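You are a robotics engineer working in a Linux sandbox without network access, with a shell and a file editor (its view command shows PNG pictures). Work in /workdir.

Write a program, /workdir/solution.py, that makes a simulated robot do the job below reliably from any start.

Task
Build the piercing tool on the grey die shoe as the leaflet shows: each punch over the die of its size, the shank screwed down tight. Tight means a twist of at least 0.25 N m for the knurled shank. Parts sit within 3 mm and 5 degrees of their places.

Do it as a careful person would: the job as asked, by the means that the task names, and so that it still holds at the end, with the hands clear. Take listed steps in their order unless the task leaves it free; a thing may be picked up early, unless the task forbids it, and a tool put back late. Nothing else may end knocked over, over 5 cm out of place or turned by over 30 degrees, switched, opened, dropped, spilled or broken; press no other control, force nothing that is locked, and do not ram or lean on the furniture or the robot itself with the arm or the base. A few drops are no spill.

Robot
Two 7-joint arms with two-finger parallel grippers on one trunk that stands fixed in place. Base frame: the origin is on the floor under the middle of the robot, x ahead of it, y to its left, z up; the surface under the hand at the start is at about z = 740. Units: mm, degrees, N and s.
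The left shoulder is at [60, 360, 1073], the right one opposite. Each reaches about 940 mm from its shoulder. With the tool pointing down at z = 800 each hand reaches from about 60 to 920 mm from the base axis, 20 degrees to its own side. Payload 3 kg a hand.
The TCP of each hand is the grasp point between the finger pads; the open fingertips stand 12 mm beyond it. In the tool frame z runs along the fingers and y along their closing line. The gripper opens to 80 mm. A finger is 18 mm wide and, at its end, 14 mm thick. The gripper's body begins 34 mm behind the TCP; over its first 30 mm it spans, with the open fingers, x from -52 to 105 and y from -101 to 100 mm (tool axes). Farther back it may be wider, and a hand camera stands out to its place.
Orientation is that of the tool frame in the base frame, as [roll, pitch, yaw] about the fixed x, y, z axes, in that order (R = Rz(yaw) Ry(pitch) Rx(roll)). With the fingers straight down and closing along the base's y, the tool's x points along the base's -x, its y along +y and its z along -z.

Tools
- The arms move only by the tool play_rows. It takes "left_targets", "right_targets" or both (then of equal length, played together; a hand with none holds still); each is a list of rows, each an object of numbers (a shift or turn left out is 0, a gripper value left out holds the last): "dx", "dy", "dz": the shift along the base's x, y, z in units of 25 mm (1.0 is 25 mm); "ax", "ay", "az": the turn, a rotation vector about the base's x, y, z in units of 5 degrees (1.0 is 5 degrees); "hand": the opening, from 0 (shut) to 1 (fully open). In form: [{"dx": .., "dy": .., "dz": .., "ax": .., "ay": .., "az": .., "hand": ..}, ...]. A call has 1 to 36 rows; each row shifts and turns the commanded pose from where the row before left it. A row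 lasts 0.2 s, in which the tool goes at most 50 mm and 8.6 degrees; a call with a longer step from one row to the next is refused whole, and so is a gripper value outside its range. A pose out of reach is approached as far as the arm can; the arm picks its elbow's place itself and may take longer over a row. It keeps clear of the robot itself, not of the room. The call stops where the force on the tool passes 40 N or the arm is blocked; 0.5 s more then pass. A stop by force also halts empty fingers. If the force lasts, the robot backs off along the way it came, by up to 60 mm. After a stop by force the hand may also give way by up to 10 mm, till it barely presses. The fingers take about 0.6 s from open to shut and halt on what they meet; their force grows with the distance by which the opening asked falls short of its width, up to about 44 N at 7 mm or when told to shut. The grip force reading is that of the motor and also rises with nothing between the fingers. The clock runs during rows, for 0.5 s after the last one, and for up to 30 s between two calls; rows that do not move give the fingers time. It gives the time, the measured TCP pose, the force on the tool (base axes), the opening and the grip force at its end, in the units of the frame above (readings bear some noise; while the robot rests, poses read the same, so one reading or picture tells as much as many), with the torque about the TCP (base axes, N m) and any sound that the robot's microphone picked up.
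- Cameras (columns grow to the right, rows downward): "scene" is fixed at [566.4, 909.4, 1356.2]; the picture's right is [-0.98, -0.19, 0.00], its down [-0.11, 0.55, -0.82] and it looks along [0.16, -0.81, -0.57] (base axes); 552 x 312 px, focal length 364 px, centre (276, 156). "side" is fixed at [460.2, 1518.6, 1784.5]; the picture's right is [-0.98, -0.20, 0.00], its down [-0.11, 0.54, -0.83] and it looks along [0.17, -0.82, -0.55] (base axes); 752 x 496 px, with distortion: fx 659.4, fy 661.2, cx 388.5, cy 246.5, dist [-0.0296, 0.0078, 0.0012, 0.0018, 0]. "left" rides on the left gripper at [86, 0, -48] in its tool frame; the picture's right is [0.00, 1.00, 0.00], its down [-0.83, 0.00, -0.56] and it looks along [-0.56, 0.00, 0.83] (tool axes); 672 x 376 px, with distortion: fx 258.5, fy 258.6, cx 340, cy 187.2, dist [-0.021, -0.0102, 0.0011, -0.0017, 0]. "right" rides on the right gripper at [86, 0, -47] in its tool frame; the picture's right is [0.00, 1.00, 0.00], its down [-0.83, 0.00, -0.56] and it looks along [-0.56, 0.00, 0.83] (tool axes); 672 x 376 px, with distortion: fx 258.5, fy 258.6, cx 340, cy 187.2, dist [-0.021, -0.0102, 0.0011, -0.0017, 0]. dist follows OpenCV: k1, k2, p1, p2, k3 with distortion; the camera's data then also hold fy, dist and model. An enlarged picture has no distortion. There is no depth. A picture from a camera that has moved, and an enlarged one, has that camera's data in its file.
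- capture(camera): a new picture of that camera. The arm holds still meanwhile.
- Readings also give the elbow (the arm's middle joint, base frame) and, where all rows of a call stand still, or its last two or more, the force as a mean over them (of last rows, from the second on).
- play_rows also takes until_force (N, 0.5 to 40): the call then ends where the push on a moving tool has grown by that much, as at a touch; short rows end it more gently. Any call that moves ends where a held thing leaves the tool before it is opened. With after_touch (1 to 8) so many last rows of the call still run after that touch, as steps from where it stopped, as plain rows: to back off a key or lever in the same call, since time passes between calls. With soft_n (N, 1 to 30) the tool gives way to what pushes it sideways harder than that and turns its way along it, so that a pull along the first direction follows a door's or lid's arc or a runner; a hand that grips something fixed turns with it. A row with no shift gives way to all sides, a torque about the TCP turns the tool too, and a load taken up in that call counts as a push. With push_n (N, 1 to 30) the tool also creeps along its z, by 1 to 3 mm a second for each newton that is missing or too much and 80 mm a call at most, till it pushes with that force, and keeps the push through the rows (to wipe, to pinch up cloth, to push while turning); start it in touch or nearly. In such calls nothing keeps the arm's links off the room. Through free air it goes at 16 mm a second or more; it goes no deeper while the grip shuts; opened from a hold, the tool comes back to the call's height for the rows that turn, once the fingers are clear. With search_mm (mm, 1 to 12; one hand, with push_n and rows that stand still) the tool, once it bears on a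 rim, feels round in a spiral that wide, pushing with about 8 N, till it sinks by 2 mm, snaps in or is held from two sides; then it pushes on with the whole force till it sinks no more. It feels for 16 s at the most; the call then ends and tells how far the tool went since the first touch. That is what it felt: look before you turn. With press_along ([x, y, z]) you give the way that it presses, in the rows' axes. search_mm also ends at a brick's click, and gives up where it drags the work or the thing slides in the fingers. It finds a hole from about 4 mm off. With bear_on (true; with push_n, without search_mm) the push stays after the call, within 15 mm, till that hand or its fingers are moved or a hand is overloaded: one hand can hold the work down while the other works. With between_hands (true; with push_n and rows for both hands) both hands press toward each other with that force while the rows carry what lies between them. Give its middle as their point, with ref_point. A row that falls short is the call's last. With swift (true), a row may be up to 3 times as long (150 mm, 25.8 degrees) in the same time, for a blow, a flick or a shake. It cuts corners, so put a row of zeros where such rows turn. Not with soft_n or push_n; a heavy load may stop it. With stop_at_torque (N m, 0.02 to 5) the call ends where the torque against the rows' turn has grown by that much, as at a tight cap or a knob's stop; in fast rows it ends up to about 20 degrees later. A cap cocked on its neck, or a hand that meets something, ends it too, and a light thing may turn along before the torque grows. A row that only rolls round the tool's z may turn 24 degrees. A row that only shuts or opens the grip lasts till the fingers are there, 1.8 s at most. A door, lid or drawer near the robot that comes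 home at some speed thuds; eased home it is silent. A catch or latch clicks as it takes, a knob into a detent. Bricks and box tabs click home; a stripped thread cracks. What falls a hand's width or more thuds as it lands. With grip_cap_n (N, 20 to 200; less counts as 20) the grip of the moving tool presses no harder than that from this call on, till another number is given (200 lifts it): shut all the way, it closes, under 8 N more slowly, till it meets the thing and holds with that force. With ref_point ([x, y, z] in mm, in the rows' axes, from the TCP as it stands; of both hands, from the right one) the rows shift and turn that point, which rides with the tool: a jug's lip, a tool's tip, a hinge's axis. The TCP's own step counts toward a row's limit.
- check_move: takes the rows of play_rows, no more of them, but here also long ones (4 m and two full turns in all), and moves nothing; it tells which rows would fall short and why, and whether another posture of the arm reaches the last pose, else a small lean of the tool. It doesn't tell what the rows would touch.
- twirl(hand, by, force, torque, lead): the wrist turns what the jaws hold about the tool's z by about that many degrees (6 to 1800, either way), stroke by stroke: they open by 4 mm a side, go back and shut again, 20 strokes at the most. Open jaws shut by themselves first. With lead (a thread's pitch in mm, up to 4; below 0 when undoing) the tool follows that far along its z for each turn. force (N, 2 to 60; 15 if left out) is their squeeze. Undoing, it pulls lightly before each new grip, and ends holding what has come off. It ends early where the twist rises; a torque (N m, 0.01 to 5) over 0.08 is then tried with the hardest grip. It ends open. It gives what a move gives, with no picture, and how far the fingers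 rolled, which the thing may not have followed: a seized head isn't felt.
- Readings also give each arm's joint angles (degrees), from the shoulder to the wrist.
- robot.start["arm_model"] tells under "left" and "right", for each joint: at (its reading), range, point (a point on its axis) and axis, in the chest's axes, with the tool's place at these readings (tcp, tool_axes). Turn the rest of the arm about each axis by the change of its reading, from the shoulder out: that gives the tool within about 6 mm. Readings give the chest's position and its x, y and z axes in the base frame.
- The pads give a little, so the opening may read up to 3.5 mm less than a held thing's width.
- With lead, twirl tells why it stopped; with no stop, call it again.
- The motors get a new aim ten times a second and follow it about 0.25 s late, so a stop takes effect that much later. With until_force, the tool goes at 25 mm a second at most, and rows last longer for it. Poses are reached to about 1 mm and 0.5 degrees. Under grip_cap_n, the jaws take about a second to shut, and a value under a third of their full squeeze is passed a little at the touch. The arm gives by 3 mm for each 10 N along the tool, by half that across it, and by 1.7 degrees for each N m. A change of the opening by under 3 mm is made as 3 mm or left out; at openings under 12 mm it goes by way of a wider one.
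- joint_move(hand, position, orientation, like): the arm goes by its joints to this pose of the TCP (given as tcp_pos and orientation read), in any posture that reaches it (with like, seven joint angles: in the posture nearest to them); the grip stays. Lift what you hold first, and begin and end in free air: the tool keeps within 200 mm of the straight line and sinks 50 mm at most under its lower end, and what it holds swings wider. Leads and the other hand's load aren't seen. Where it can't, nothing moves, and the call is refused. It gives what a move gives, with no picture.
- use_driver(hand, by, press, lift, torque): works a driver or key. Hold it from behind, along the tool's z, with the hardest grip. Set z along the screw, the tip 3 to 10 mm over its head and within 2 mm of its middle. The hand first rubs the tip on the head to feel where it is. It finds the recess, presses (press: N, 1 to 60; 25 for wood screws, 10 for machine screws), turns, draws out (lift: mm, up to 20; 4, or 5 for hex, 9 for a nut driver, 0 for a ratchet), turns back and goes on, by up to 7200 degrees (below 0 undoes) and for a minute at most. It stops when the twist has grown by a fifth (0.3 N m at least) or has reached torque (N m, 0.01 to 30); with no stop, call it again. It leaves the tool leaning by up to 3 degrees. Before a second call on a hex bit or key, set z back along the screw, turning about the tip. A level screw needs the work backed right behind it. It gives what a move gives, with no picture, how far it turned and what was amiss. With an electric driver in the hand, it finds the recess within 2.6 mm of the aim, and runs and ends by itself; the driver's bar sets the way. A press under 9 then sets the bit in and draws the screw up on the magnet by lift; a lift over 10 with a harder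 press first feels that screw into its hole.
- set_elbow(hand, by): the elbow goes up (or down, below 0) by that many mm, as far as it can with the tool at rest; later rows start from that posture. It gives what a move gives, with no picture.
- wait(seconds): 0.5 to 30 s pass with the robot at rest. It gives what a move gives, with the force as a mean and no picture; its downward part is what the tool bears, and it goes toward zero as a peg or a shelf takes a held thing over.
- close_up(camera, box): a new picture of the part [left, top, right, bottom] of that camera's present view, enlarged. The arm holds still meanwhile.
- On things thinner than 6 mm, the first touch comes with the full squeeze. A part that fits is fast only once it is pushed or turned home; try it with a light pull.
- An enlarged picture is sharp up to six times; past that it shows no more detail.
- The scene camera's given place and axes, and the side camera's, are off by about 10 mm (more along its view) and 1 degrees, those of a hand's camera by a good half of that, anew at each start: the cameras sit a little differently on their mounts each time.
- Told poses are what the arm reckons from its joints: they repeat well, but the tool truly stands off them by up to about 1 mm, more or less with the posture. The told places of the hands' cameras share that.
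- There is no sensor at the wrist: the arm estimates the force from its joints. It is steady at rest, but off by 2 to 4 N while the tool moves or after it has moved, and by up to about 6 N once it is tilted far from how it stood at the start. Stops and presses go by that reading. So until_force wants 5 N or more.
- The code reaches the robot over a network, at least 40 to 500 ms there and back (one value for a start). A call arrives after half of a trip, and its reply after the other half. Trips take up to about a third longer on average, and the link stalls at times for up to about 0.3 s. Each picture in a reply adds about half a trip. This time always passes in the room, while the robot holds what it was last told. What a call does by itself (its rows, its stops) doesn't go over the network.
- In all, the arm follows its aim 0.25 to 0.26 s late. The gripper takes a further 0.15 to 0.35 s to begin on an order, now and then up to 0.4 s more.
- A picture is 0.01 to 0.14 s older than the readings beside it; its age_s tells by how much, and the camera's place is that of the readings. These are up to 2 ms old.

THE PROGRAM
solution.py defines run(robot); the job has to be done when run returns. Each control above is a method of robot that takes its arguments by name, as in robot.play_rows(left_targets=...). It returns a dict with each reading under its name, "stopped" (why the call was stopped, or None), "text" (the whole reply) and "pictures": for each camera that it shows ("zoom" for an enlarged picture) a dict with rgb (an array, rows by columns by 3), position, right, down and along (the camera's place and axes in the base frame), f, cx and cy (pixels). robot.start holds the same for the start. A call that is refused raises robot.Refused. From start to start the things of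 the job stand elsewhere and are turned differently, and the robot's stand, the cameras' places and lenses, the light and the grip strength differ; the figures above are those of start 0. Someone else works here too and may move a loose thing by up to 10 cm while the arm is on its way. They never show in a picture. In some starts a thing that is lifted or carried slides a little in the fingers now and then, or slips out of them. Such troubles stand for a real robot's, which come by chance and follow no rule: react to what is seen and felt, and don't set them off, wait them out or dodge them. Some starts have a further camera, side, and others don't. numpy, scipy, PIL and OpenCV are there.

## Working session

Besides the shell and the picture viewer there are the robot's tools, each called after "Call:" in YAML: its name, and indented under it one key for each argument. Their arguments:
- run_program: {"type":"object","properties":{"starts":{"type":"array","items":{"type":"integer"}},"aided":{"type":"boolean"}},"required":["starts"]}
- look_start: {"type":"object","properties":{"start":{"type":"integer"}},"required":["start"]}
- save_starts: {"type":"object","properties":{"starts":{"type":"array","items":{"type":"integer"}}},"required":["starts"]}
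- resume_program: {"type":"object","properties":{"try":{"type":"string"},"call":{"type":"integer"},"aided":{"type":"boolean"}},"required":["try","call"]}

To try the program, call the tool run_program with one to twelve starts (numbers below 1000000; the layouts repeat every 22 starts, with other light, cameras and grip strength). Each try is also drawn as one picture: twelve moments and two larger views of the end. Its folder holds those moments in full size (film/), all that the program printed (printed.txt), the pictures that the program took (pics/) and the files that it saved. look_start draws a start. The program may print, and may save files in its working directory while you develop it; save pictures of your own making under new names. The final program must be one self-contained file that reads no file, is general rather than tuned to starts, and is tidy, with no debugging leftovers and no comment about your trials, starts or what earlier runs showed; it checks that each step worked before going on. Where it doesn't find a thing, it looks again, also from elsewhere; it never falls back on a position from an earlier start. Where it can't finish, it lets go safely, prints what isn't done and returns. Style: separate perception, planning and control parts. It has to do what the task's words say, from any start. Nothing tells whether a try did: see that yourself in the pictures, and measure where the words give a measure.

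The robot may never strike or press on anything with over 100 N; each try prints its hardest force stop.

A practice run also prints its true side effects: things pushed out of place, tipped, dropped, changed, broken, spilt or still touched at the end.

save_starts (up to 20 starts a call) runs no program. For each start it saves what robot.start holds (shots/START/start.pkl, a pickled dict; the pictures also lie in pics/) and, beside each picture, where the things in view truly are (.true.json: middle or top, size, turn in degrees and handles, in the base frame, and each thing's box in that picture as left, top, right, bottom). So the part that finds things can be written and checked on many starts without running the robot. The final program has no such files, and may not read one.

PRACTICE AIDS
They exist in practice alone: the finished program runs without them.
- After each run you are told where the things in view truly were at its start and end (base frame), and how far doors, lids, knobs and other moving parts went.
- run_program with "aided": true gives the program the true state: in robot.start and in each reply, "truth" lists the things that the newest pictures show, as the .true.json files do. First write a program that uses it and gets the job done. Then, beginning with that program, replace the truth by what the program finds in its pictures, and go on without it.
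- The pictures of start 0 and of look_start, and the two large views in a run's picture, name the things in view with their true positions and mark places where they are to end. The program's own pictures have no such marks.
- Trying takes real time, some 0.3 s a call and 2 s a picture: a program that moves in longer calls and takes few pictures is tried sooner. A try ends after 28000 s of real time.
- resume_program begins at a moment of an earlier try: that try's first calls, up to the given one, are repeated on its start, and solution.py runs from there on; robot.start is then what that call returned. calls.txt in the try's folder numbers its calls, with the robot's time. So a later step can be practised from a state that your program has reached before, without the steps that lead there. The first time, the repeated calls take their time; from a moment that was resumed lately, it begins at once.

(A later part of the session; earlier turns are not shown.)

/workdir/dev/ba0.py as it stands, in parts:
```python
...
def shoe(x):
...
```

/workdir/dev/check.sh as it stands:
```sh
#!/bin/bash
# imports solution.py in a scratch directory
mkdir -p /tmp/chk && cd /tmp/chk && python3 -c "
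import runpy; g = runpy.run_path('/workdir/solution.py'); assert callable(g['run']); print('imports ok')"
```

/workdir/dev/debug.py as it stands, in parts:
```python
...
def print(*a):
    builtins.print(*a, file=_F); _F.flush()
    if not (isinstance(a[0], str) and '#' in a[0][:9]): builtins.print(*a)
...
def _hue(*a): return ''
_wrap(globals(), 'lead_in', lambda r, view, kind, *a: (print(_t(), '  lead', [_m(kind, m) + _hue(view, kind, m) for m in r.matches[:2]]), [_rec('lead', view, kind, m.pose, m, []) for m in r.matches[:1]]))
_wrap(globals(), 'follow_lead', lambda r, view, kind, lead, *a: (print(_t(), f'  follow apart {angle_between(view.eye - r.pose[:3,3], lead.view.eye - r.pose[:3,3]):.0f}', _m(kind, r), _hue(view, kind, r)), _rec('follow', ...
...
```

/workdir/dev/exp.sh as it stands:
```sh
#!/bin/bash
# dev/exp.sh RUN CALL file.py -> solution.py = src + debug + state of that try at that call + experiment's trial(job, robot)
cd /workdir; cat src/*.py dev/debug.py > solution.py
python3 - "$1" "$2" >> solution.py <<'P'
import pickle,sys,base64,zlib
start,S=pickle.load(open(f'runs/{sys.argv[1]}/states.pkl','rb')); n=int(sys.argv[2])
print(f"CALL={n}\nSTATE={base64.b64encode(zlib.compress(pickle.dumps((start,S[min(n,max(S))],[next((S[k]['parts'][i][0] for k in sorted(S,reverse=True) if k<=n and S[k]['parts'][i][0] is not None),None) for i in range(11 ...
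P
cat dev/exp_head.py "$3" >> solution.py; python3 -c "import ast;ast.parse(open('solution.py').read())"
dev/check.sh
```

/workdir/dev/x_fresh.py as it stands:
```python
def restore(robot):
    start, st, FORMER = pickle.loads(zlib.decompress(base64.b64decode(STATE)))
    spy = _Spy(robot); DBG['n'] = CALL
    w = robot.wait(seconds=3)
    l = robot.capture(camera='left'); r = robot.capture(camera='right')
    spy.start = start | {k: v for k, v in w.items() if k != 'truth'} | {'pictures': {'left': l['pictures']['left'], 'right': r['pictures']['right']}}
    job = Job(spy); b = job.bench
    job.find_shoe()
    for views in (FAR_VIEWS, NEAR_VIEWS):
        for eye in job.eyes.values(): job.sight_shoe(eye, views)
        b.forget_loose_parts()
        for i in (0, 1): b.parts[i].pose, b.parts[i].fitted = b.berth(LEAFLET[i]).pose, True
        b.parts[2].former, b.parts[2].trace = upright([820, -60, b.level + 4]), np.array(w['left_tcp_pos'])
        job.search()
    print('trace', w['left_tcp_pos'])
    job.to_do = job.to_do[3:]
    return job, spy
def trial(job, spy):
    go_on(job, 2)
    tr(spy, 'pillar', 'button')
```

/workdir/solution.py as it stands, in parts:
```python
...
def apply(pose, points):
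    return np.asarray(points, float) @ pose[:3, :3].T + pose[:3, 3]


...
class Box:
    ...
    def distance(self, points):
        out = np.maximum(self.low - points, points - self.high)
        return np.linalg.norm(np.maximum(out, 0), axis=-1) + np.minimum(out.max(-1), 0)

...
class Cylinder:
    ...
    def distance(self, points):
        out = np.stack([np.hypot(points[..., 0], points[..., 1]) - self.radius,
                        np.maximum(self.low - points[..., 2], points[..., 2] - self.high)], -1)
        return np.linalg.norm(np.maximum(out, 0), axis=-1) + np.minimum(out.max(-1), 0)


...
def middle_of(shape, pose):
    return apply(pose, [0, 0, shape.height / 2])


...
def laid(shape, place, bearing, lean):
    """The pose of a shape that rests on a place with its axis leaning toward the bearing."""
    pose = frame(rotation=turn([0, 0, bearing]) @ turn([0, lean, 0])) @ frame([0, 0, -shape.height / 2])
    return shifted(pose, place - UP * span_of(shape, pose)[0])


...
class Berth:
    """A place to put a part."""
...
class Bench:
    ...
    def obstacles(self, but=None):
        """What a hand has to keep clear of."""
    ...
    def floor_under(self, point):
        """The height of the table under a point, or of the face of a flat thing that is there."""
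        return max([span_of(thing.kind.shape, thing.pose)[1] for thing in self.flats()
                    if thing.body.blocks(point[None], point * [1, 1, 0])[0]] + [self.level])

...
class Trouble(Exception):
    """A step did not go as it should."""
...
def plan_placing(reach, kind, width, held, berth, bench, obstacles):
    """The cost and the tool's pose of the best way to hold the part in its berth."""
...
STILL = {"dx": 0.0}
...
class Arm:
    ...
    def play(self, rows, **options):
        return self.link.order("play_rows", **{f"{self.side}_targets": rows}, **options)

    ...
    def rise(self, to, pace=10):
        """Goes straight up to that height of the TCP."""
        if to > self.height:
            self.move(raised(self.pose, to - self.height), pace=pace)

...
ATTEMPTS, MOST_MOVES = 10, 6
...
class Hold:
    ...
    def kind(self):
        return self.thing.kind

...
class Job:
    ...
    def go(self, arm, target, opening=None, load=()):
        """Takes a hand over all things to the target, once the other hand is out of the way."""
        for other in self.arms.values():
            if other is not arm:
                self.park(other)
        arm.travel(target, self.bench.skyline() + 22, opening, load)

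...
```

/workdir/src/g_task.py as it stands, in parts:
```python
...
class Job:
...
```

View /workdir/runs/074_start234/film.png

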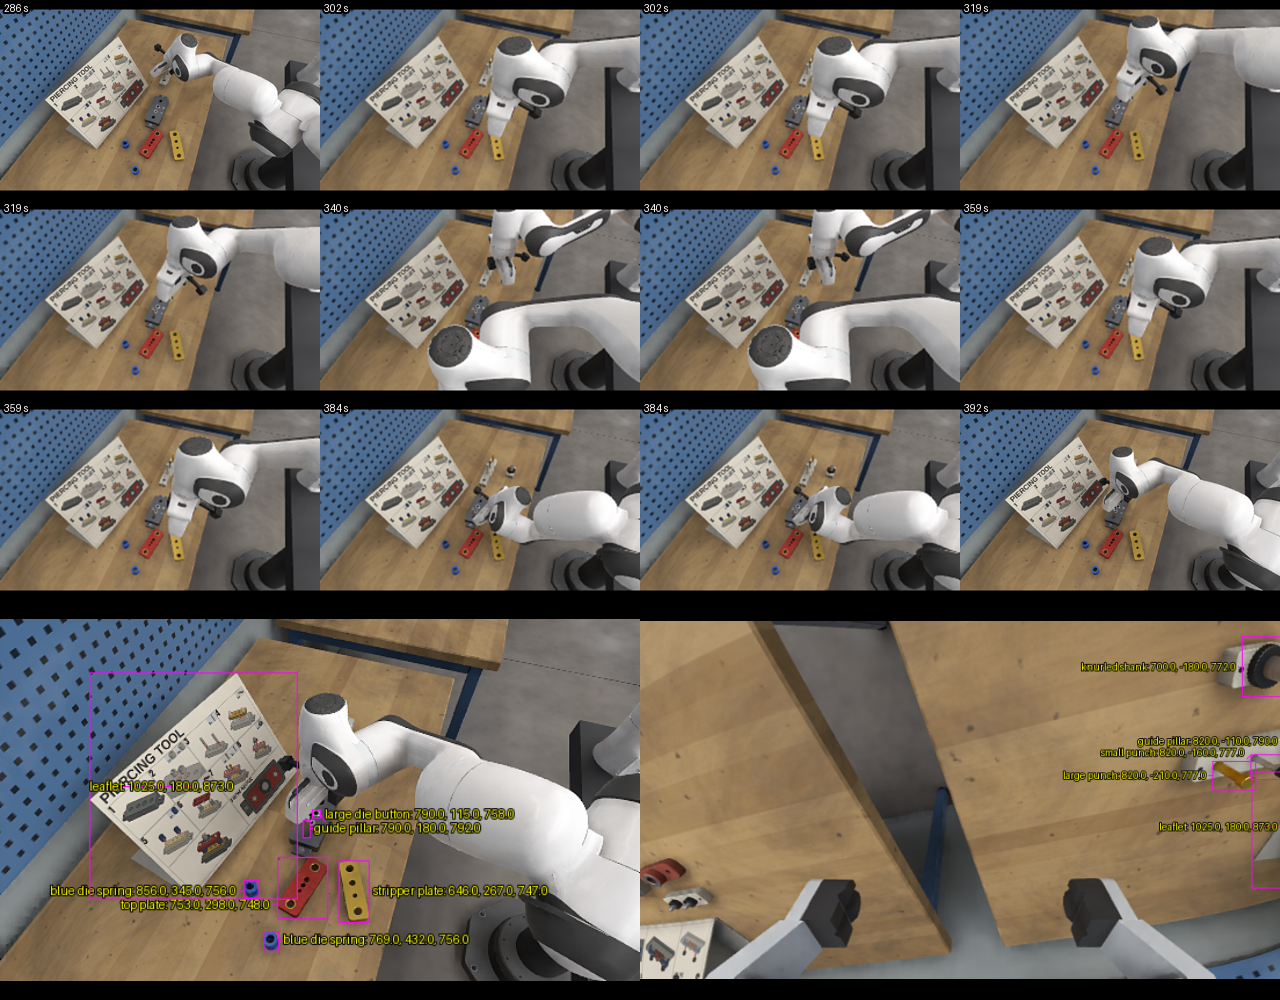

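```bash
cd /workdir && cut -c1-170 runs/074_start234/log.txt | head -12; echo ...; cut -c1-170 runs/074_start234/log.txt | tail -8; head -3 runs/074_start234/calls.txt; echo; cut -c1-250 runs/073_start234/log.txt | head; tail -5 runs/073_start234/calls.txt
```

```text
 300.8 #167   travel l [ 640.6  280.8 1020.7] h0 t-0.1 r-0.1 F[ 0.2 -0.7  0.1] w79.8 [  3   9   5 114  -1  56   8]
 300.8 #170   fit die shoe 0.48 n442 [787.43 127.74 734.41] d[ 5.93 -1.76 -5.59] y90.0 l0.6
 300.8 #170   cal [783.94 124.5  739.98] -89.99 [-0.    1.13 -5.42  0.25 -0.46 -0.3 ] [-0. -0.  0.  0.  0.  0.]
 305.8 #171   travel l [753.7 111.3 892.2] h22 t-0.1 r0.2 F[ 0.5 -1.4 -1. ] w79.8 [17 45  4 78 -3 57 43]
 305.8 #172   fit die shoe 0.55 n437 [787.26 123.98 740.16] d[ 3.32 -0.52  0.18] y-90.2 l1.4
 305.8 #172   cal [790.33 129.34 739.97] -89.61 [ 2.54  3.31 -3.   -0.09 -0.12 -0.64] [0. 0. 0. 0. 0. 0.]
 309.7 #173   travel l [784.3 161.7 894.6] h-78 t0.3 r-0.2 F[-0.2  1.  -0.9] w79.8 [  2  50  20  72 -17  62 -54]
 309.7 #174   fit die shoe 0.51 n439 [788.85 127.94 739.93] d[-1.48 -1.4  -0.04] y-89.7 l0.4
 309.7 #174   cal [789.03 129.41 739.97] -89.67 [ 3.2   2.67 -3.61 -0.01 -0.18 -0.63] [ 0. -0. -0.  0.  0.  0.]
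 313.8 #175   travel l [820.6 124.7 892.6] h173 t-0.3 r0.1 F[ 0.   1.1 -0.9] w79.8 [   3   67   33   45  -31   75 -161]
 313.8 #176   fit die shoe 0.61 n440 [789.76 129.3  740.45] d[ 0.72 -0.12  0.48] y-89.7 l0.8
 313.8 #176   cal [789.16 129.34 739.98] -89.89 [ 3.34  1.72 -3.32 -0.26 -0.22 -0.42] [0. 0. 0. 0. 0. 0.]
...
 376.8 #212   travel r [ 679.5 -521.9 1000.3] h-15 t0.3 r0.1 F[-0.6 -1.7 -0.4] w80.0 [ 16  23 -34 102  15  60 -10]
 384.1 #213   travel l [747.2 144.6 807.6] h162 t34.8 r0.1 F[0.5 0.8 0.7] w79.8 [  -2   49   14   97  -79    3 -115]
 384.1 #214   fit die shoe 0.55 n459 [788.66 129.54 740.05] d[-0.52  0.34  0.34] y-89.8 l0.7
 384.1 #214   cal [789.17 129.2  739.66] -89.94 [ 3.82  1.71 -3.19 -0.25 -0.32 -0.39] [-0.47  5.02  3.33  0.29 -0.09  0.13]
 387.9 #215   travel l [740.3 117.2 802.1] h-167 t41.9 r-0.0 F[-0.4  0.8  0.2] w79.8 [ 15  46   5  96 -92  23 -66]
 387.9 #216   fit die shoe 0.53 n452 [789.21 129.27 739.9 ] d[0.03 0.07 0.24] y-90.0 l0.1
 387.9 #216   cal [789.17 129.2  739.7 ] -89.96 [ 3.88  1.7  -3.17 -0.25 -0.33 -0.38] [-0.45  5.02  3.3   0.29 -0.09  0.14]
 387.9 #217   ! ['stopped in row 15 (left hand): the force on the tool passed its limit at 77 N (the readings are from after the stop); the commanded pose is now the meas
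1 3.0 s play_rows
2 5.0 s play_rows
3 5.1 s capture

   0.0 #167   ! ['right hand out of reach, approached as far as the arm can: row 6 (row 6: the arm is stretched; short by 15.0 mm and 1.0 degrees)']
166 288.8 s play_rows
167 292.4 s wait
168 292.5 s capture
169 292.7 s capture
170 294.8 s play_rows
```

```bash
cd /workdir && ls runs/074_start234/pics | grep png | head -30 | tr '\n' ' '; echo; ls runs/073_start234/pics | grep png | tr '\n' ' '; sed -n 163,175p runs/074_start234/calls.txt | tr '\n' ';'; python -c "
import cv2,numpy as np,glob
fs=sorted(glob.glob('runs/074_start234/pics/*.png')); fs=[f for f in fs if 'left' in f or 'zoom' in f][:6]
print(fs)
ims=[cv2.resize(cv2.imread(f),(672,376)) for f in fs]
cv2.imwrite('/tmp/m.png',np.vstack([np.hstack(ims[i:i+2]) for i in (0,2,4)]))"
```

```text
200_left.png 201_right.png 203_left.png 204_left.png 205_zoom.png 208_zoom.png 210_zoom.png 212_zoom.png 215_zoom.png 217_zoom.png 219_zoom.png 223_zoom.png 225_zoom.png 227_zoom.png 231_left.png 232_left.png 233_zoom.png 234_zoom.png 235_zoom.png 236_zoom.png 237_zoom.png 238_zoom.png 239_zoom.png 240_zoom.png 243_right.png 244_right.png 245_zoom.png 246_zoom.png 247_zoom.png 248_zoom.png 
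199_left.png 200_right.png 163 284.6 s play_rows;164 284.7 s close_up;165 286.4 s play_rows;166 290.3 s play_rows;167 293.9 s wait;168 294.1 s capture;169 294.2 s capture;170 300.8 s play_rows;171 300.9 s capture;172 301.1 s capture;173 302.0 s close_up;174 305.8 s play_rows;175 305.9 s close_up;['runs/074_start234/pics/200_left.png', 'runs/074_start234/pics/203_left.png', 'runs/074_start234/pics/204_left.png', 'runs/074_start234/pics/205_zoom.png', 'runs/074_start234/pics/208_zoom.png', 'runs/074_start234/pics/210_zoom.png']
```

View /tmp/m.png

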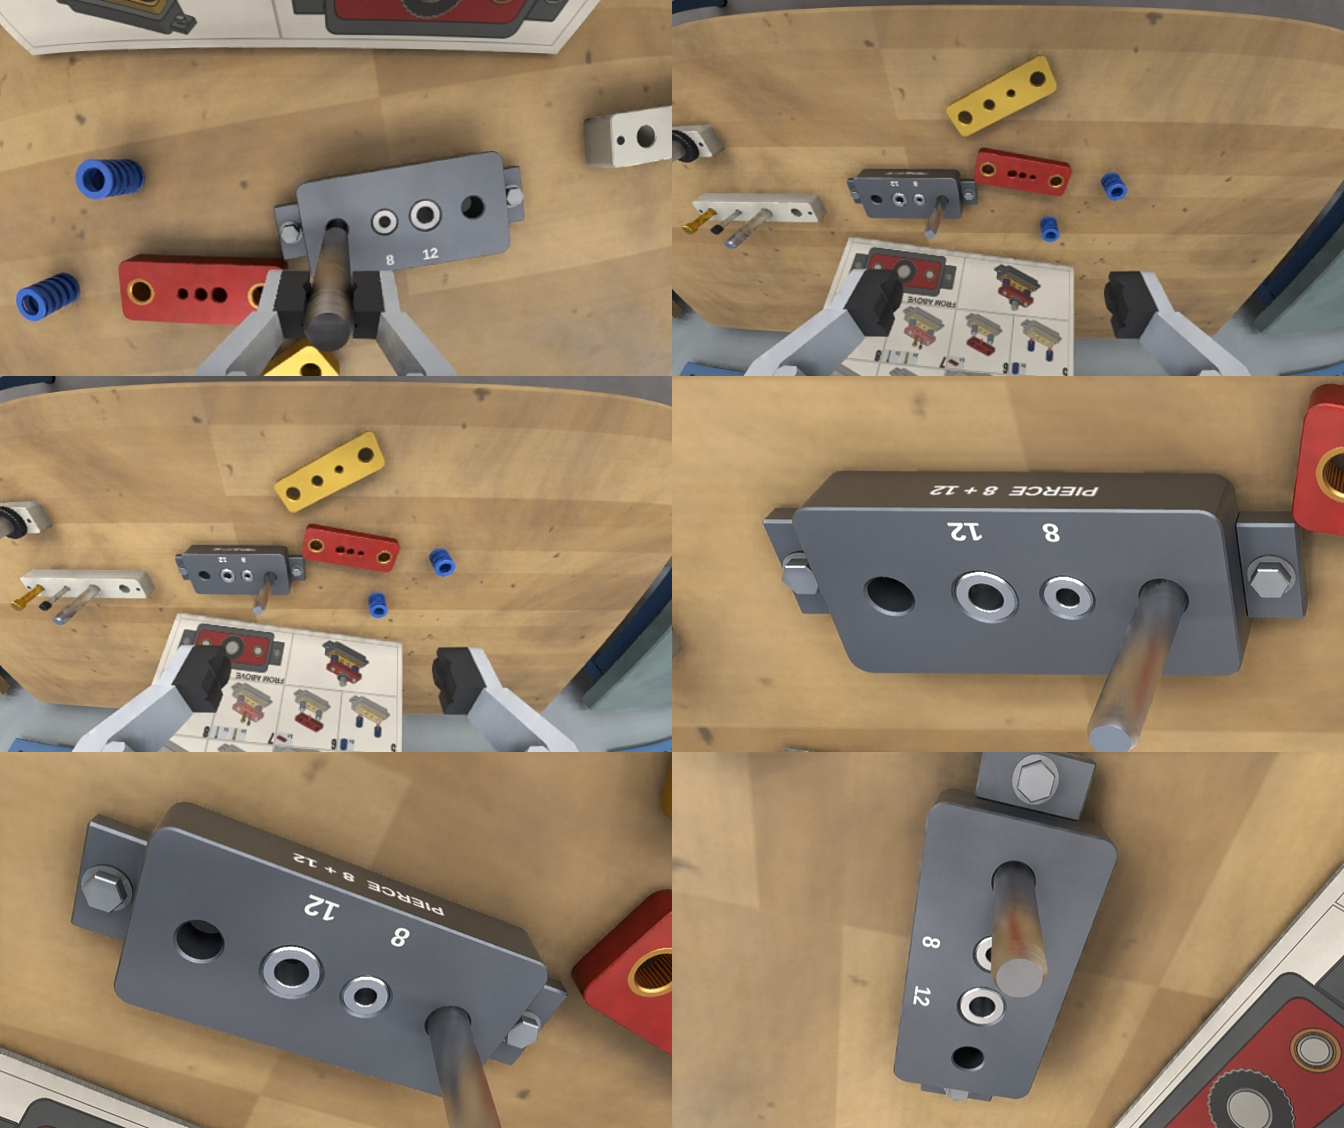

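```bash
cd /workdir && python - <<'E'
s=open('dev/x_fresh.py').read()
s=s.replace("    job = Job(spy); b = job.bench\n","    assert any('pillar' in t['name'] and t['tilt'] > 45 for t in l['truth']), 'no pillar lies'\n    job = Job(spy); b = job.bench\n").replace("np.array(w['left_tcp_pos'])","np.array([808., 30, 940])")
open('dev/x_fresh.py','w').write(s)
E
dev/exp.sh 063_start36 176 dev/x_fresh.py
```

```text
imports ok
```

Call:
resume_program:
  try: "072_start234"
  call: 176
  aided: true

```text
start 234: the program ran to its end; ended at 559 s after 145 calls; force stops 0; side effects: none; picture: runs/075_start234/film.png
truly, at the start (base frame, mm): stripper plate middle [646.0, 267.0, 747.0], turned -62.0 degrees; top plate middle [753.0, 298.0, 748.0], turned -101.0 degrees; guide pillar middle [820.0, -60.0, 790.0], turned -90.0 degrees; small die button middle [613.0, 5.0, 748.0], turned -91.0 degrees; blue die spring middle [856.0, 345.0, 756.0], turned -80.0 degrees; small punch middle [820.0, -160.0, 777.0], turned -90.0 degrees; guide pillar middle [820.0, -110.0, 790.0], turned -90.0 degrees; large die button middle [745.0, -30.0, 748.0], turned -76.0 degrees; blue die spring middle [769.0, 432.0, 756.0], turned -115.0 degrees; large punch middle [820.0, -210.0, 777.0], turned -90.0 degrees; knurled shank middle [700.0, -180.0, 772.0], turned -90.0 degrees
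truly, at the end (base frame, mm): stripper plate middle [646.0, 267.0, 747.0], turned -62.0 degrees; top plate middle [753.0, 298.0, 748.0], turned -101.0 degrees; guide pillar middle [790.0, 80.0, 792.0], turned 33.0 degrees; small die button middle [790.0, 145.0, 758.0], turned -77.0 degrees; blue die spring middle [856.0, 345.0, 756.0], turned -80.0 degrees; small punch middle [820.0, -160.0, 777.0], turned -90.0 degrees; guide pillar middle [790.0, 180.0, 792.0], turned -68.0 degrees; large die button middle [790.0, 115.0, 758.0], turned -66.0 degrees; blue die spring middle [769.0, 432.0, 756.0], turned -115.0 degrees; large punch middle [820.0, -210.0, 777.0], turned -90.0 degrees; knurled shank middle [700.0, -180.0, 772.0], turned -90.0 degrees; leaflet middle [1025.0, 180.0, 873.0], turned -101.0 degrees
trace [717.4, 38.8, 906.2]
     [('uide pillar', [790.0, 80.0, 792.0], 33.0, 180), (' die button', [790.0, 145.0, 758.0], -77.0, 0), ('uide pillar', [790.0, 180.0, 792.0], -68.0, 0), (' die button', [790.0, 115.0, 758.0], -66.0, 0)]
```

```bash
cd /workdir; grep -E "lead|follow|RECOVER|PLAN|held|in hole" runs/075_start234/log.txt | cut -c1-190 | tail -42; cut -c1-200 runs/075_start234/log.txt | grep -A6 PLAN | tail -8
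```

```text
 462.8 #261   in hole None
 471.4 #266   lead ['0.02 [814.52 -67.89 798.37] b-124 l23', '0.01 [809.52 -63.18 798.65] b-150 l23']
 471.4 #266   lead guide pillar 0.02 n0 [824.61 -53.14 755.98] d[0. 0. 0.] y-1.7 l22.9 err[-5.48 42.11  8.37] tilt0
 471.4 #267   lead ['0.10 [846.25 -47.76 771.46] b95 l90', '0.09 [843.26 -39.97 771.64] b90 l90']
 471.4 #267   lead guide pillar 0.10 n0 [850.27 -93.58 771.08] d[0. 0. 0.] y95.4 l89.5 err[ 26.25  62.24 -18.54] tilt0
 471.4 #268   lead ['0.04 [803.07 -56.99 789.75] b-9 l1', '0.04 [803.08 -44.23 789.74] b-5 l1']
 471.4 #268   lead guide pillar 0.04 n0 [802.16 -56.85 743.76] d[0. 0. 0.] y0.1 l1.1 err[-16.93  53.01  -0.25] tilt0
 476.1 #272   lead ['0.12 [1023.87  438.67  747.93] b26 l90', '0.12 [1011.34  414.    747.33] b26 l89']
 476.1 #272   lead guide pillar 0.12 n0 [982.56 418.44 748.02] d[0. 0. 0.] y-153.9 l90.1 err[340.87 -71.33  -0.07] tilt90
 476.1 #273   lead ['0.93 [683.46 511.67 747.42] b125 l89', '0.89 [680.51 508.27 747.74] b126 l88']
 476.1 #273   lead guide pillar 0.93 n0 [709.55 473.79 746.94] d[0. 0. 0.] y124.3 l89.4 err[ 0.46  1.67 -0.58] tilt90
 476.1 #274   lead ['0.02 [812.3  -40.19 798.62] b105 l21', '0.01 [817.79 -42.13 791.23] b92 l22']
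 476.1 #274   lead guide pillar 0.02 n0 [816.57 -56.48 755.81] d[0. 0. 0.] y0.8 l21.5 err[-7.7  69.81  8.62] tilt0
 476.1 #275   lead ['0.09 [832.64 -48.36 771.73] b90 l90', '0.09 [832.7  -66.12 771.67] b90 l90']
 476.1 #275   lead guide pillar 0.09 n0 [832.54 -94.36 771.86] d[0. 0. 0.] y-89.6 l90.2 err[ 12.64  61.64 -18.27] tilt0
 476.1 #276   lead ['0.04 [798.41 -74.8  789.38] b180 l2', '0.04 [798.56 -68.28 789.4 ] b-178 l2']
 476.1 #276   lead guide pillar 0.04 n0 [800.41 -74.81 743.42] d[0. 0. 0.] y0.1 l2.5 err[-21.59  35.2   -0.62] tilt0
 486.4 #278   follow apart 60 0.57 [681.4  507.97 747.35] b125 l89 
 486.4 #278   follow guide pillar 0.57 n0 [707.55 470.14 746.53] d[-2.   -3.65 -0.4 ] y125.8 l89.0 err[-1.6  -2.03 -0.65] tilt90
 486.4 #278 RECOVER guide pillar 0.00 [681.4  507.97 747.61] b125 l90 err[-1.6  -2.03 -0.39] tilt90
 486.4 #278 PLAN guide pillar left cost 40 twist -180 tilt 43 at [ 820.54 -111.21  823.61] w16 lean 0 
 501.4 #284   took l [ 819.3 -110.3  823.3] h148 t42.7 r0.3 F[ 0.9  0.9 -0.5] w15.8 grip 43.0 held [-53.82  -0.69  58.56]
 507.6 #287   held guide pillar 0.72 n103 [789.69 178.81 786.69] d[ 0.02 -0.17  1.32] y-68.8 l0.2 err[-0.18 -0.12  0.69] tilt0
 524.6 #298 PLAN guide pillar left cost 58 twist -67 tilt 40 at [690.5  494.81 756.09] w16 lean 90 
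 538.0 #305   took l [691.1 495.3 756.4] h-56 t40.2 r-0.1 F[1.8 0.6 0.7] w15.2 grip 42.5 held [41.85 -0.63 46.82]
 545.5 #308   held guide pillar 0.62 n132 [789.98  79.69 785.94] d[-0.04  0.14 -0.12] y0.1 l0.2 err[-0.11  0.6  -0.06] tilt180
--
 524.6 #298 PLAN guide pillar left cost 58 twist -67 tilt 40 at [690.5  494.81 756.09] w16 lean 90 
 531.0 #299   travel l [689.4 494.1 780.2] h-55 t40.2 r-0.2 F[0.7 1.1 0.7] w29.8 [  0  53  -4  82 -32  71 -41]
 531.0 #300   fit guide pillar 0.61 n183 [656.63 547.23 748.44] d[1.4  1.43 0.82] y-56.8 l89.9 err[-0.65 -0.91  0.5 ] tilt90
 533.4 #302   settle l [691.1 495.6 780.8] h-56 t39.8 r-0.2 F[1.  0.4 0.6] w29.8 off [-0.25 -0.12  0.24]
 535.2 #303   settle l [691.2 495.6 756.6] h-56 t39.8 r-0.2 F[1.4 0.1 0.9] w29.8 off [-0.15 -0.12  0.51]
 538.0 #304   grip l [691.1 495.3 756.4] h-56 t40.2 r-0.1 F[1.8 0.6 0.7] w15.2 42.5 M [-0.13  0.11  0.32]
 538.0 #305   fit guide pillar 0.62 n120 [656.29 546.9  748.62] d[-0.41 -0.23  1.  ] y-56.3 l89.9 err[-0.02 -0.26  0.73] tilt90
```

```bash
cd /workdir && cat > dev/perch.py <<'E'


# ---- practice drops onto the stack (development only)
_carry, _run2 = Job.carry, run
def _carry2(self, hold, berth):
    step = 12 - len(self.to_do); b = self.bench
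    if step in DBG['drops']:
        DBG['drops'].remove(step); rng = DBG['rng']; arm = hold.arm; kind = hold.kind
        for _ in range(60):
            along = rng.uniform(-55, 55)
            p = apply(b.shoe.pose, [along, rng.uniform(-27, 27), 200]); p[2] = b.floor_under(p) + 12
            lean = rng.uniform(6, 14) if kind.stand else rng.uniform(0, 50)
            pose = laid(kind.shape, p, 90 * np.sign(along) if kind.stand else rng.uniform(0, 360), lean)
            if min(o.distance(apply(pose, kind.shape.hull)).min() for o in b.obstacles()) < 5 or min(o.distance(middle_of(kind.shape, pose)) for o in b.obstacles()) < kind.shape.radius + 4: continue
            cost, tool = plan_placing(arm.reach, kind, hold.width, hold.pose, Berth(pose), b, b.obstacles())
            if tool is not None: break
        else:
            print('no practice drop'); return _carry(self, hold, berth)
        arm.rise(arm.height + 26, pace=7)
        self.go(arm, tool, load=[apply(hold.pose, kind.shape.hull)])
        arm.play([{'hand': (arm.width + 10) / 80}, STILL, STILL] + [{'dz': 1.0}] * 3 + [STILL] * 3)
        print('PRACTICE DROP', self.to_do[0]); hold.thing.trace = arm.pose[:3, 3] + [0, rng.uniform(-70, 70), 0]
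        raise Trouble('dropped')
    _carry(self, hold, berth)
Job.carry = _carry2
_fit = Job.fit
def _fit2(self, step):
    if not DBG['drops'] and all(t.pose is not None for t in self.bench.parts) and 12 - len(self.to_do) > DBG['last']: raise SystemExit
    _fit(self, step)
Job.fit = _fit2
def run(robot):
    rng = DBG['rng'] = np.random.default_rng(int(abs(sum(robot.start['left_tcp_pos'])) * 10) + SEED)
    DBG['drops'] = set(int(i) for i in rng.choice(STEPS, COUNT, replace=False)); DBG['last'] = max(DBG['drops']) + (max(DBG['drops']) in (2, 5))
    try: _run2(robot)
    except SystemExit: print('enough')
E
cat > dev/perch.sh <<'E'
#!/bin/bash
cd /workdir; cat src/*.py dev/debug.py dev/perch.py > solution.py; echo "SEED, COUNT, STEPS = $1, $2, [$3]; ATTEMPTS = 4" >> solution.py; dev/check.sh
E
chmod +x dev/perch.sh; sed -i "s/'  lead', \[_m/'  lead', int(r.floor), [_m/" dev/debug.py; dev/perch.sh 1 4 "0,1,2,3"
```

```text
imports ok
```

Call:
run_program:
  starts: [234,3,7,12]
  aided: true

```text
start 234: the program ran to its end; ended at 707 s after 412 calls; force stops 0; side effects: none; picture: runs/076_start234/film.png
truly, at the start (base frame, mm): stripper plate middle [646.0, 267.0, 747.0], turned -62.0 degrees; top plate middle [753.0, 298.0, 748.0], turned -101.0 degrees; guide pillar middle [820.0, -60.0, 790.0], turned -90.0 degrees; small die button middle [613.0, 5.0, 748.0], turned -91.0 degrees; blue die spring middle [856.0, 345.0, 756.0], turned -80.0 degrees; small punch middle [820.0, -160.0, 777.0], turned -90.0 degrees; guide pillar middle [820.0, -110.0, 790.0], turned -90.0 degrees; large die button middle [745.0, -30.0, 748.0], turned -76.0 degrees; blue die spring middle [769.0, 432.0, 756.0], turned -115.0 degrees; large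 punch middle [820.0, -210.0, 777.0], turned -90.0 degrees; knurled shank middle [700.0, -180.0, 772.0], turned -90.0 degrees
truly, at the end (base frame, mm): stripper plate middle [646.0, 267.0, 747.0], turned -62.0 degrees; top plate middle [753.0, 298.0, 748.0], turned -101.0 degrees; guide pillar middle [790.0, 80.0, 792.0], turned -89.0 degrees; small die button middle [790.0, 145.0, 758.0], turned 124.0 degrees; blue die spring middle [856.0, 345.0, 756.0], turned -80.0 degrees; small punch middle [820.0, -160.0, 777.0], turned -90.0 degrees; guide pillar middle [790.0, 180.0, 792.0], turned -68.0 degrees; large die button middle [790.0, 115.0, 758.0], turned 160.0 degrees; blue die spring middle [769.0, 432.0, 756.0], turned -115.0 degrees; large punch middle [820.0, -210.0, 777.0], turned -90.0 degrees; knurled shank middle [700.0, -180.0, 772.0], turned -90.0 degrees; leaflet middle [1025.0, 180.0, 873.0], turned -101.0 degrees
PRACTICE DROP fit the large die button
Trying again to fit the large die button: dropped.
PRACTICE DROP fit the small die button
Trying again to fit the small die button: dropped.
PRACTICE DROP fit the guide pillar
Trying again to fit the guide pillar: dropped.
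no practice drop
enough

start 3: the program ran to its end; ended at 739 s after 391 calls; force stops 0; side effects: none; picture: runs/076_start3/film.png
truly, at the start (base frame, mm): stripper plate middle [617.0, 345.0, 747.0], turned -68.0 degrees; top plate middle [729.0, 333.0, 748.0], turned -112.0 degrees; guide pillar middle [820.0, -60.0, 790.0], turned -90.0 degrees; small die button middle [721.0, 54.0, 748.0], turned -84.0 degrees; blue die spring middle [865.0, 316.0, 756.0], turned -56.0 degrees; small punch middle [820.0, -160.0, 777.0], turned -90.0 degrees; guide pillar middle [820.0, -110.0, 790.0], turned -90.0 degrees; large die button middle [698.0, -16.0, 748.0], turned -90.0 degrees; blue die spring middle [824.0, 434.0, 756.0], turned -64.0 degrees; large punch middle [820.0, -210.0, 777.0], turned -90.0 degrees; knurled shank middle [700.0, -180.0, 772.0], turned -90.0 degrees
truly, at the end (base frame, mm): stripper plate middle [617.0, 345.0, 747.0], turned -68.0 degrees; top plate middle [729.0, 333.0, 748.0], turned -112.0 degrees; guide pillar middle [790.0, 80.0, 792.0], turned -89.0 degrees; small die button middle [790.0, 144.0, 758.0], turned 156.0 degrees; blue die spring middle [865.0, 316.0, 756.0], turned -56.0 degrees; small punch middle [820.0, -160.0, 777.0], turned -90.0 degrees; guide pillar middle [790.0, 180.0, 792.0], turned -67.0 degrees; large die button middle [790.0, 115.0, 758.0], turned -80.0 degrees; blue die spring middle [824.0, 434.0, 756.0], turned -64.0 degrees; large punch middle [820.0, -210.0, 777.0], turned -90.0 degrees; knurled shank middle [700.0, -180.0, 772.0], turned -90.0 degrees; leaflet middle [1087.0, 96.0, 873.0], turned -70.0 degrees
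PRACTICE DROP fit the large die button
Trying again to fit the large die button: dropped.
Trying again to fit the small die button: the left arm was stopped: stopped in row 4 (left hand): the held thing left the tool; the commanded pose is now the measured one.
Trying again to fit the small die button: the left arm was stopped: stopped in row 5 (left hand): the held thing left the tool; the commanded pose is now the measured one.
PRACTICE DROP fit the guide pillar
Trying again to fit the guide pillar: dropped.
no practice drop
enough

start 7: the program ran to its end; ended at 767 s after 447 calls; force stops 0; side effects: none; picture: runs/076_start7/film.png
truly, at the start (base frame, mm): stripper plate middle [654.0, 273.0, 747.0], turned -89.0 degrees; top plate middle [769.0, 418.0, 748.0], turned -109.0 degrees; guide pillar middle [820.0, -60.0, 790.0], turned -90.0 degrees; small die button middle [765.0, -25.0, 748.0], turned -101.0 degrees; blue die spring middle [814.0, 276.0, 756.0], turned -100.0 degrees; small punch middle [820.0, -160.0, 777.0], turned -90.0 degrees; guide pillar middle [820.0, -110.0, 790.0], turned -90.0 degrees; large die button middle [667.0, -66.0, 748.0], turned -93.0 degrees; blue die spring middle [862.0, 382.0, 756.0], turned -74.0 degrees; large punch middle [820.0, -210.0, 777.0], turned -90.0 degrees; knurled shank middle [700.0, -180.0, 772.0], turned -90.0 degrees
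truly, at the end (base frame, mm): stripper plate middle [654.0, 273.0, 747.0], turned -89.0 degrees; top plate middle [769.0, 418.0, 748.0], turned -109.0 degrees; guide pillar middle [790.0, 140.0, 812.0], turned -90.0 degrees; small die button middle [790.0, 145.0, 758.0], turned 104.0 degrees; blue die spring middle [814.0, 276.0, 756.0], turned -100.0 degrees; small punch middle [820.0, -160.0, 777.0], turned -90.0 degrees; guide pillar middle [790.0, 180.0, 792.0], turned -62.0 degrees; large die button middle [790.0, 115.0, 758.0], turned -5.0 degrees; blue die spring middle [862.0, 382.0, 756.0], turned -74.0 degrees; large punch middle [820.0, -210.0, 777.0], turned -90.0 degrees; knurled shank middle [700.0, -180.0, 772.0], turned -90.0 degrees
Trying again to fit the large die button: the large die button is not where it was.
PRACTICE DROP fit the large die button
Trying again to fit the large die button: dropped.
PRACTICE DROP fit the small die button
Trying again to fit the small die button: dropped.
PRACTICE DROP fit the guide pillar
Trying again to fit the guide pillar: dropped.
Trying again to fit the guide pillar: the left arm was stopped: stopped in row 5 (left hand): the held thing left the tool; the commanded pose is now the measured one.
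Trying again to fit the guide pillar: no hand can take the guide pillar.
Trying again to fit the guide pillar: no hand can take the guide pillar.
Trying again to fit the guide pillar: no hand can take the guide pillar.
Stopped: no hand can take the guide pillar. Not done: fit the guide pillar, fit the stripper plate, fit the die spring, fit the die spring, fit the top plate, fit the large punch, fit the small punch, fit the shank, tighten the shank.

start 12: the program ran to its end; ended at 991 s after 606 calls; force stops 0; side effects: none; picture: runs/076_start12/film.png
truly, at the start (base frame, mm): stripper plate middle [648.0, 279.0, 747.0], turned -79.0 degrees; top plate middle [754.0, 204.0, 748.0], turned -77.0 degrees; guide pillar middle [820.0, -160.0, 790.0], turned -90.0 degrees; small die button middle [635.0, -10.0, 748.0], turned -123.0 degrees; blue die spring middle [843.0, 183.0, 756.0], turned -64.0 degrees; small punch middle [820.0, -260.0, 777.0], turned -90.0 degrees; guide pillar middle [820.0, -210.0, 790.0], turned -90.0 degrees; large die button middle [644.0, -57.0, 748.0], turned -110.0 degrees; blue die spring middle [921.0, 219.0, 756.0], turned -70.0 degrees; large punch middle [820.0, -310.0, 777.0], turned -90.0 degrees; knurled shank middle [700.0, -280.0, 772.0], turned -90.0 degrees
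truly, at the end (base frame, mm): stripper plate middle [648.0, 279.0, 747.0], turned -79.0 degrees; top plate middle [754.0, 204.0, 748.0], turned -77.0 degrees; guide pillar middle [711.0, 495.0, 748.0], turned -64.0 degrees; small die button middle [790.0, 45.0, 758.0], turned 84.0 degrees; blue die spring middle [843.0, 183.0, 756.0], turned -64.0 degrees; small punch middle [820.0, -260.0, 777.0], turned -90.0 degrees; guide pillar middle [790.0, 80.0, 792.0], turned -54.0 degrees; large die button middle [790.0, 15.0, 758.0], turned -56.0 degrees; blue die spring middle [921.0, 219.0, 756.0], turned -70.0 degrees; large punch middle [820.0, -310.0, 777.0], turned -90.0 degrees; knurled shank middle [700.0, -280.0, 772.0], turned -90.0 degrees
PRACTICE DROP fit the large die button
Trying again to fit the large die button: dropped.
Trying again to fit the large die button: the large die button is not where it was.
PRACTICE DROP fit the small die button
Trying again to fit the small die button: dropped.
PRACTICE DROP fit the guide pillar
Trying again to fit the guide pillar: dropped.
PRACTICE DROP fit the guide pillar
Trying again to fit the guide pillar: dropped.
Trying again to fit the guide pillar: the guide pillar is not where it was.
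Trying again to fit the guide pillar: the guide pillar is not where it was.
Stopped: the guide pillar is not where it was. Not done: fit the guide pillar, fit the stripper plate, fit the die spring, fit the die spring, fit the top plate, fit the large punch, fit the small punch, fit the shank, tighten the shank.
```

```bash
cd /workdir; for s in 234 3 7 12; do echo == $s; grep -E "follow apart|RECOVER|DROP|PLAN.*(lean [1-9]|STOP)|Trying.*(where|hand)" runs/076_start$s/log.txt | awk '!/follow apart/ || $6>0.14' | cut -c1-150 | head -44; done
```

```text
== 234
PRACTICE DROP fit the large die button
 225.1 #137   follow apart 63 0.67 [807.03 113.29 773.2 ] b-5 l0 
 225.1 #137 RECOVER large die button 0.00 [807.03 113.29 774.12] b-179 l0 err[-0.97 -0.71  0.12] tilt0
PRACTICE DROP fit the small die button
 429.3 #239   follow apart 42 0.55 [818.68  89.35 773.4 ] b-63 l1 
 429.3 #239 RECOVER small die button 0.00 [818.68  89.35 774.12] b-48 l0 err[-0.32 -0.65  0.12] tilt0
PRACTICE DROP fit the guide pillar
 589.7 #346   follow apart 49 0.44 [801.16 104.6  773.57] b84 l90 
 589.7 #346 RECOVER guide pillar 0.00 [801.16 104.6  774.12] b84 l90 err[-0.84 -0.4   0.12] tilt90
 629.5 #370 PLAN guide pillar left cost 108 twist -79 tilt 0 at [804.46 136.43 779.62] w16 lean 90 STOPOVER [711.47 515.94 747.82] lean 90
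 661.0 #387 PLAN guide pillar left cost 26 twist -165 tilt 44 at [641.79 480.9  756.21] w16 lean 90 
== 3
PRACTICE DROP fit the large die button
 256.0 #145   follow apart 61 0.62 [802.09 168.97 773.93] b31 l0 
 256.0 #145 RECOVER large die button 0.00 [802.09 168.97 774.25] b10 l0 err[ 0.09 -0.03  0.25] tilt0
Trying again to fit the small die button: the left arm was stopped: stopped in row 4 (left hand): the held thing left the tool; the commanded pose is 
 339.6 #189   follow apart 64 0.71 [717.42 114.03 747.67] b137 l0 
 339.6 #189 RECOVER small die button 0.00 [717.42 114.03 747.95] b15 l0
Trying again to fit the small die button: the left arm was stopped: stopped in row 5 (left hand): the held thing left the tool; the commanded pose is 
 373.0 #205   follow apart 45 0.31 [692.25  59.45 748.54] b64 l92 
 373.0 #205 RECOVER small die button 0.00 [692.25  59.45 748.95] b64 l90 err[ 0.25 -0.55 -0.05] tilt90
 373.0 #205 PLAN small die button right cost 94 twist -31 tilt -20 at [690.5   55.86 755.81] w18 lean 90 STOPOVER [ 689.52 -393.05  743.95] lean 30
PRACTICE DROP fit the guide pillar
 618.1 #329   follow apart 50 0.42 [785.51 102.98 774.  ] b85 l90 
 618.1 #329 RECOVER guide pillar 0.00 [785.51 102.98 774.25] b85 l90 err[-0.49 -0.02  0.25] tilt90
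 660.3 #352 PLAN guide pillar left cost 129 twist -73 tilt 12 at [782.71  71.1  781.36] w16 lean 90 STOPOVER [751.93 515.01 747.95] lean 90
 697.2 #370 PLAN guide pillar left cost 26 twist -165 tilt 44 at [681.8  480.88 756.34] w16 lean 90 
== 7
Trying again to fit the large die button: the large die button is not where it was.
 168.0 #102   follow apart 49 0.52 [579.92 -80.87 747.49] b81 l4 
 168.0 #102 RECOVER large die button 0.00 [579.92 -80.87 748.09] b-91 l0 err[-0.08  0.13  0.09] tilt0
PRACTICE DROP fit the large die button
 243.0 #156   follow apart 63 0.53 [780.22 143.45 773.77] b117 l0 
 243.0 #156 RECOVER large die button 0.00 [780.22 143.45 774.39] b-3 l0 err[0.22 0.45 0.39] tilt0
PRACTICE DROP fit the small die button
 364.3 #241   follow apart 74 0.18 [789.44 161.47 774.5 ] b122 l9 
 386.3 #261   follow apart 60 0.28 [788.41 163.54 775.22] b19 l94 
 389.3 #263   follow apart 60 0.29 [788.56 163.41 775.02] b19 l91 
 403.3 #274   follow apart 52 0.32 [788.52 163.99 775.  ] b20 l89 
 403.3 #274 RECOVER small die button 0.00 [788.52 163.99 775.39] b20 l90 err[0.52 0.99 0.39] tilt90
 403.3 #274 PLAN small die button left cost 97 twist -145 tilt 44 at [784.76 162.62 782.77] w18 lean 90 STOPOVER [648.93 484.49 744.09] lean 30
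PRACTICE DROP fit the guide pillar
 547.4 #344   follow apart 49 0.21 [940.55 153.14 745.93] b76 l90 
 566.0 #353   follow apart 56 0.27 [944.73 154.6  743.8 ] b76 l90 
 590.2 #370   follow apart 48 0.33 [934.42 114.33 743.45] b76 l90 
 590.2 #370 RECOVER guide pillar 0.00 [934.42 114.33 748.09] b76 l90 err[144.42 -25.67 -63.91] tilt1
Trying again to fit the guide pillar: the left arm was stopped: stopped in row 5 (left hand): the held thing left the tool; the commanded pose is now 
 618.3 #382 RECOVER guide pillar 0.00 [ 820.06 -109.12  790.09] b89 l0 err[0.06 0.88 0.09] tilt0
Trying again to fit the guide pillar: no hand can take the guide pillar.
 681.6 #412   follow apart 48 0.31 [947.77 117.17 746.17] b76 l90 
 681.6 #412 RECOVER guide pillar 0.00 [947.77 117.17 748.09] b76 l90 err[157.77 -22.83 -63.91] tilt1
Trying again to fit the guide pillar: no hand can take the guide pillar.
 707.4 #425   follow apart 59 0.29 [940.15 137.72 743.53] b76 l90 
 728.0 #437   follow apart 48 0.32 [934.45 114.69 743.37] b76 l90 
 732.0 #439   follow apart 48 0.26 [934.91 117.94 744.84] b76 l90 
 732.0 #439 RECOVER guide pillar 0.00 [934.45 114.69 748.09] b76 l90 err[144.45 -25.31 -63.91] tilt1
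Trying again to fit the guide pillar: no hand can take the guide pillar.
 753.2 #446   follow apart 48 0.31 [947.8  117.   746.04] b76 l90 
 753.2 #446 RECOVER guide pillar 0.00 [947.8  117.   748.09] b76 l90 err[157.8  -23.   -63.91] tilt1
== 12
PRACTICE DROP fit the large die button
 231.3 #145   follow apart 51 0.37 [810.56  18.31 776.72] b-47 l15 
 231.3 #145 RECOVER large die button 0.00 [810.56  18.31 776.72] b-47 l15 err[-0.44  1.31  2.72] tilt0
 231.3 #145 PLAN large die button left cost 76 twist -23 tilt -20 at [811.27  17.55 782.15] w22 lean 15 STOPOVER [688.99 484.38 745.  ] lean 30
Trying again to fit the large die button: the large die button is not where it was.
 299.2 #195   follow apart 51 0.67 [810.58  16.51 773.76] b-88 l1 
 299.2 #195 RECOVER large die button 0.00 [810.58  16.51 774.3 ] b91 l0 err[-0.42 -0.49  0.3 ] tilt0
PRACTICE DROP fit the small die button
 430.3 #282   follow apart 65 0.20 [767.74 114.21 772.91] b-110 l10 
 452.4 #295   follow apart 69 0.18 [774.08 114.3  774.06] b178 l76 
 471.3 #306   follow apart 46 0.29 [756.82  20.6  772.09] b63 l90 
 500.3 #327   follow apart 56 0.40 [754.72  23.3  778.58] b63 l90 
 500.3 #327 RECOVER small die button 0.00 [754.72  23.3  775.3 ] b63 l90 err[-1.28  1.3   0.3 ] tilt90
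 500.3 #327 PLAN small die button left cost 108 twist -91 tilt 0 at [756.51  26.88 779.8 ] w18 lean 90 STOPOVER [697.98 488.75 749.  ] lean 90
 546.7 #348 PLAN small die button left cost 81 twist -165 tilt 44 at [687.19 483.5  756.38] w18 lean 90 STOPOVER [688.99 484.38 744.  ] lean 30
PRACTICE DROP fit the guide pillar
 755.5 #472   follow apart 49 0.42 [778.15  19.58 812.3 ] b-107 l0 
 755.5 #472 RECOVER guide pillar 0.00 [778.15  19.58 812.3 ] b-95 l0 err[-0.85 -0.42  0.3 ] tilt0
PRACTICE DROP fit the guide pillar
 891.6 #565   follow apart 48 0.40 [766.36  48.34 772.44] b94 l92 
 891.6 #565 RECOVER guide pillar 0.00 [766.36  48.34 774.3 ] b94 l90 err[ 0.36 -0.66  0.3 ] tilt90
 891.6 #565 PLAN guide pillar left cost 113 twist -61 tilt 0 at [767.45  32.37 779.8 ] w16 lean 90 STOPOVER [751.93 515.01 748.  ] lean 90
 927.0 #583 PLAN guide pillar left cost 29 twist -165 tilt 44 at [681.8  480.88 756.38] w16 lean 90 
Trying again to fit the guide pillar: the guide pillar is not where it was.
 945.4 #592   follow apart 45 0.67 [709.81 494.38 747.23] b-154 l90 
 945.4 #592 RECOVER guide pillar 0.00 [709.81 494.38 748.  ] b-154 l90 err[-1.19 -0.62 -0.  ] tilt90
 945.4 #592 PLAN guide pillar left cost 29 twist -165 tilt 44 at [681.02 480.42 756.38] w16 lean 90 
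Trying again to fit the guide pillar: the guide pillar is not where it was.
 971.0 #602   follow apart 54 0.69 [709.85 494.47 747.21] b26 l90 
 971.0 #602 RECOVER guide pillar 0.00 [709.85 494.47 748.  ] b26 l90 err[-1.15 -0.53 -0.  ] tilt90
 971.0 #602 PLAN guide pillar left cost 29 twist -165 tilt 44 at [681.04 480.54 756.38] w16 lean 90 
```

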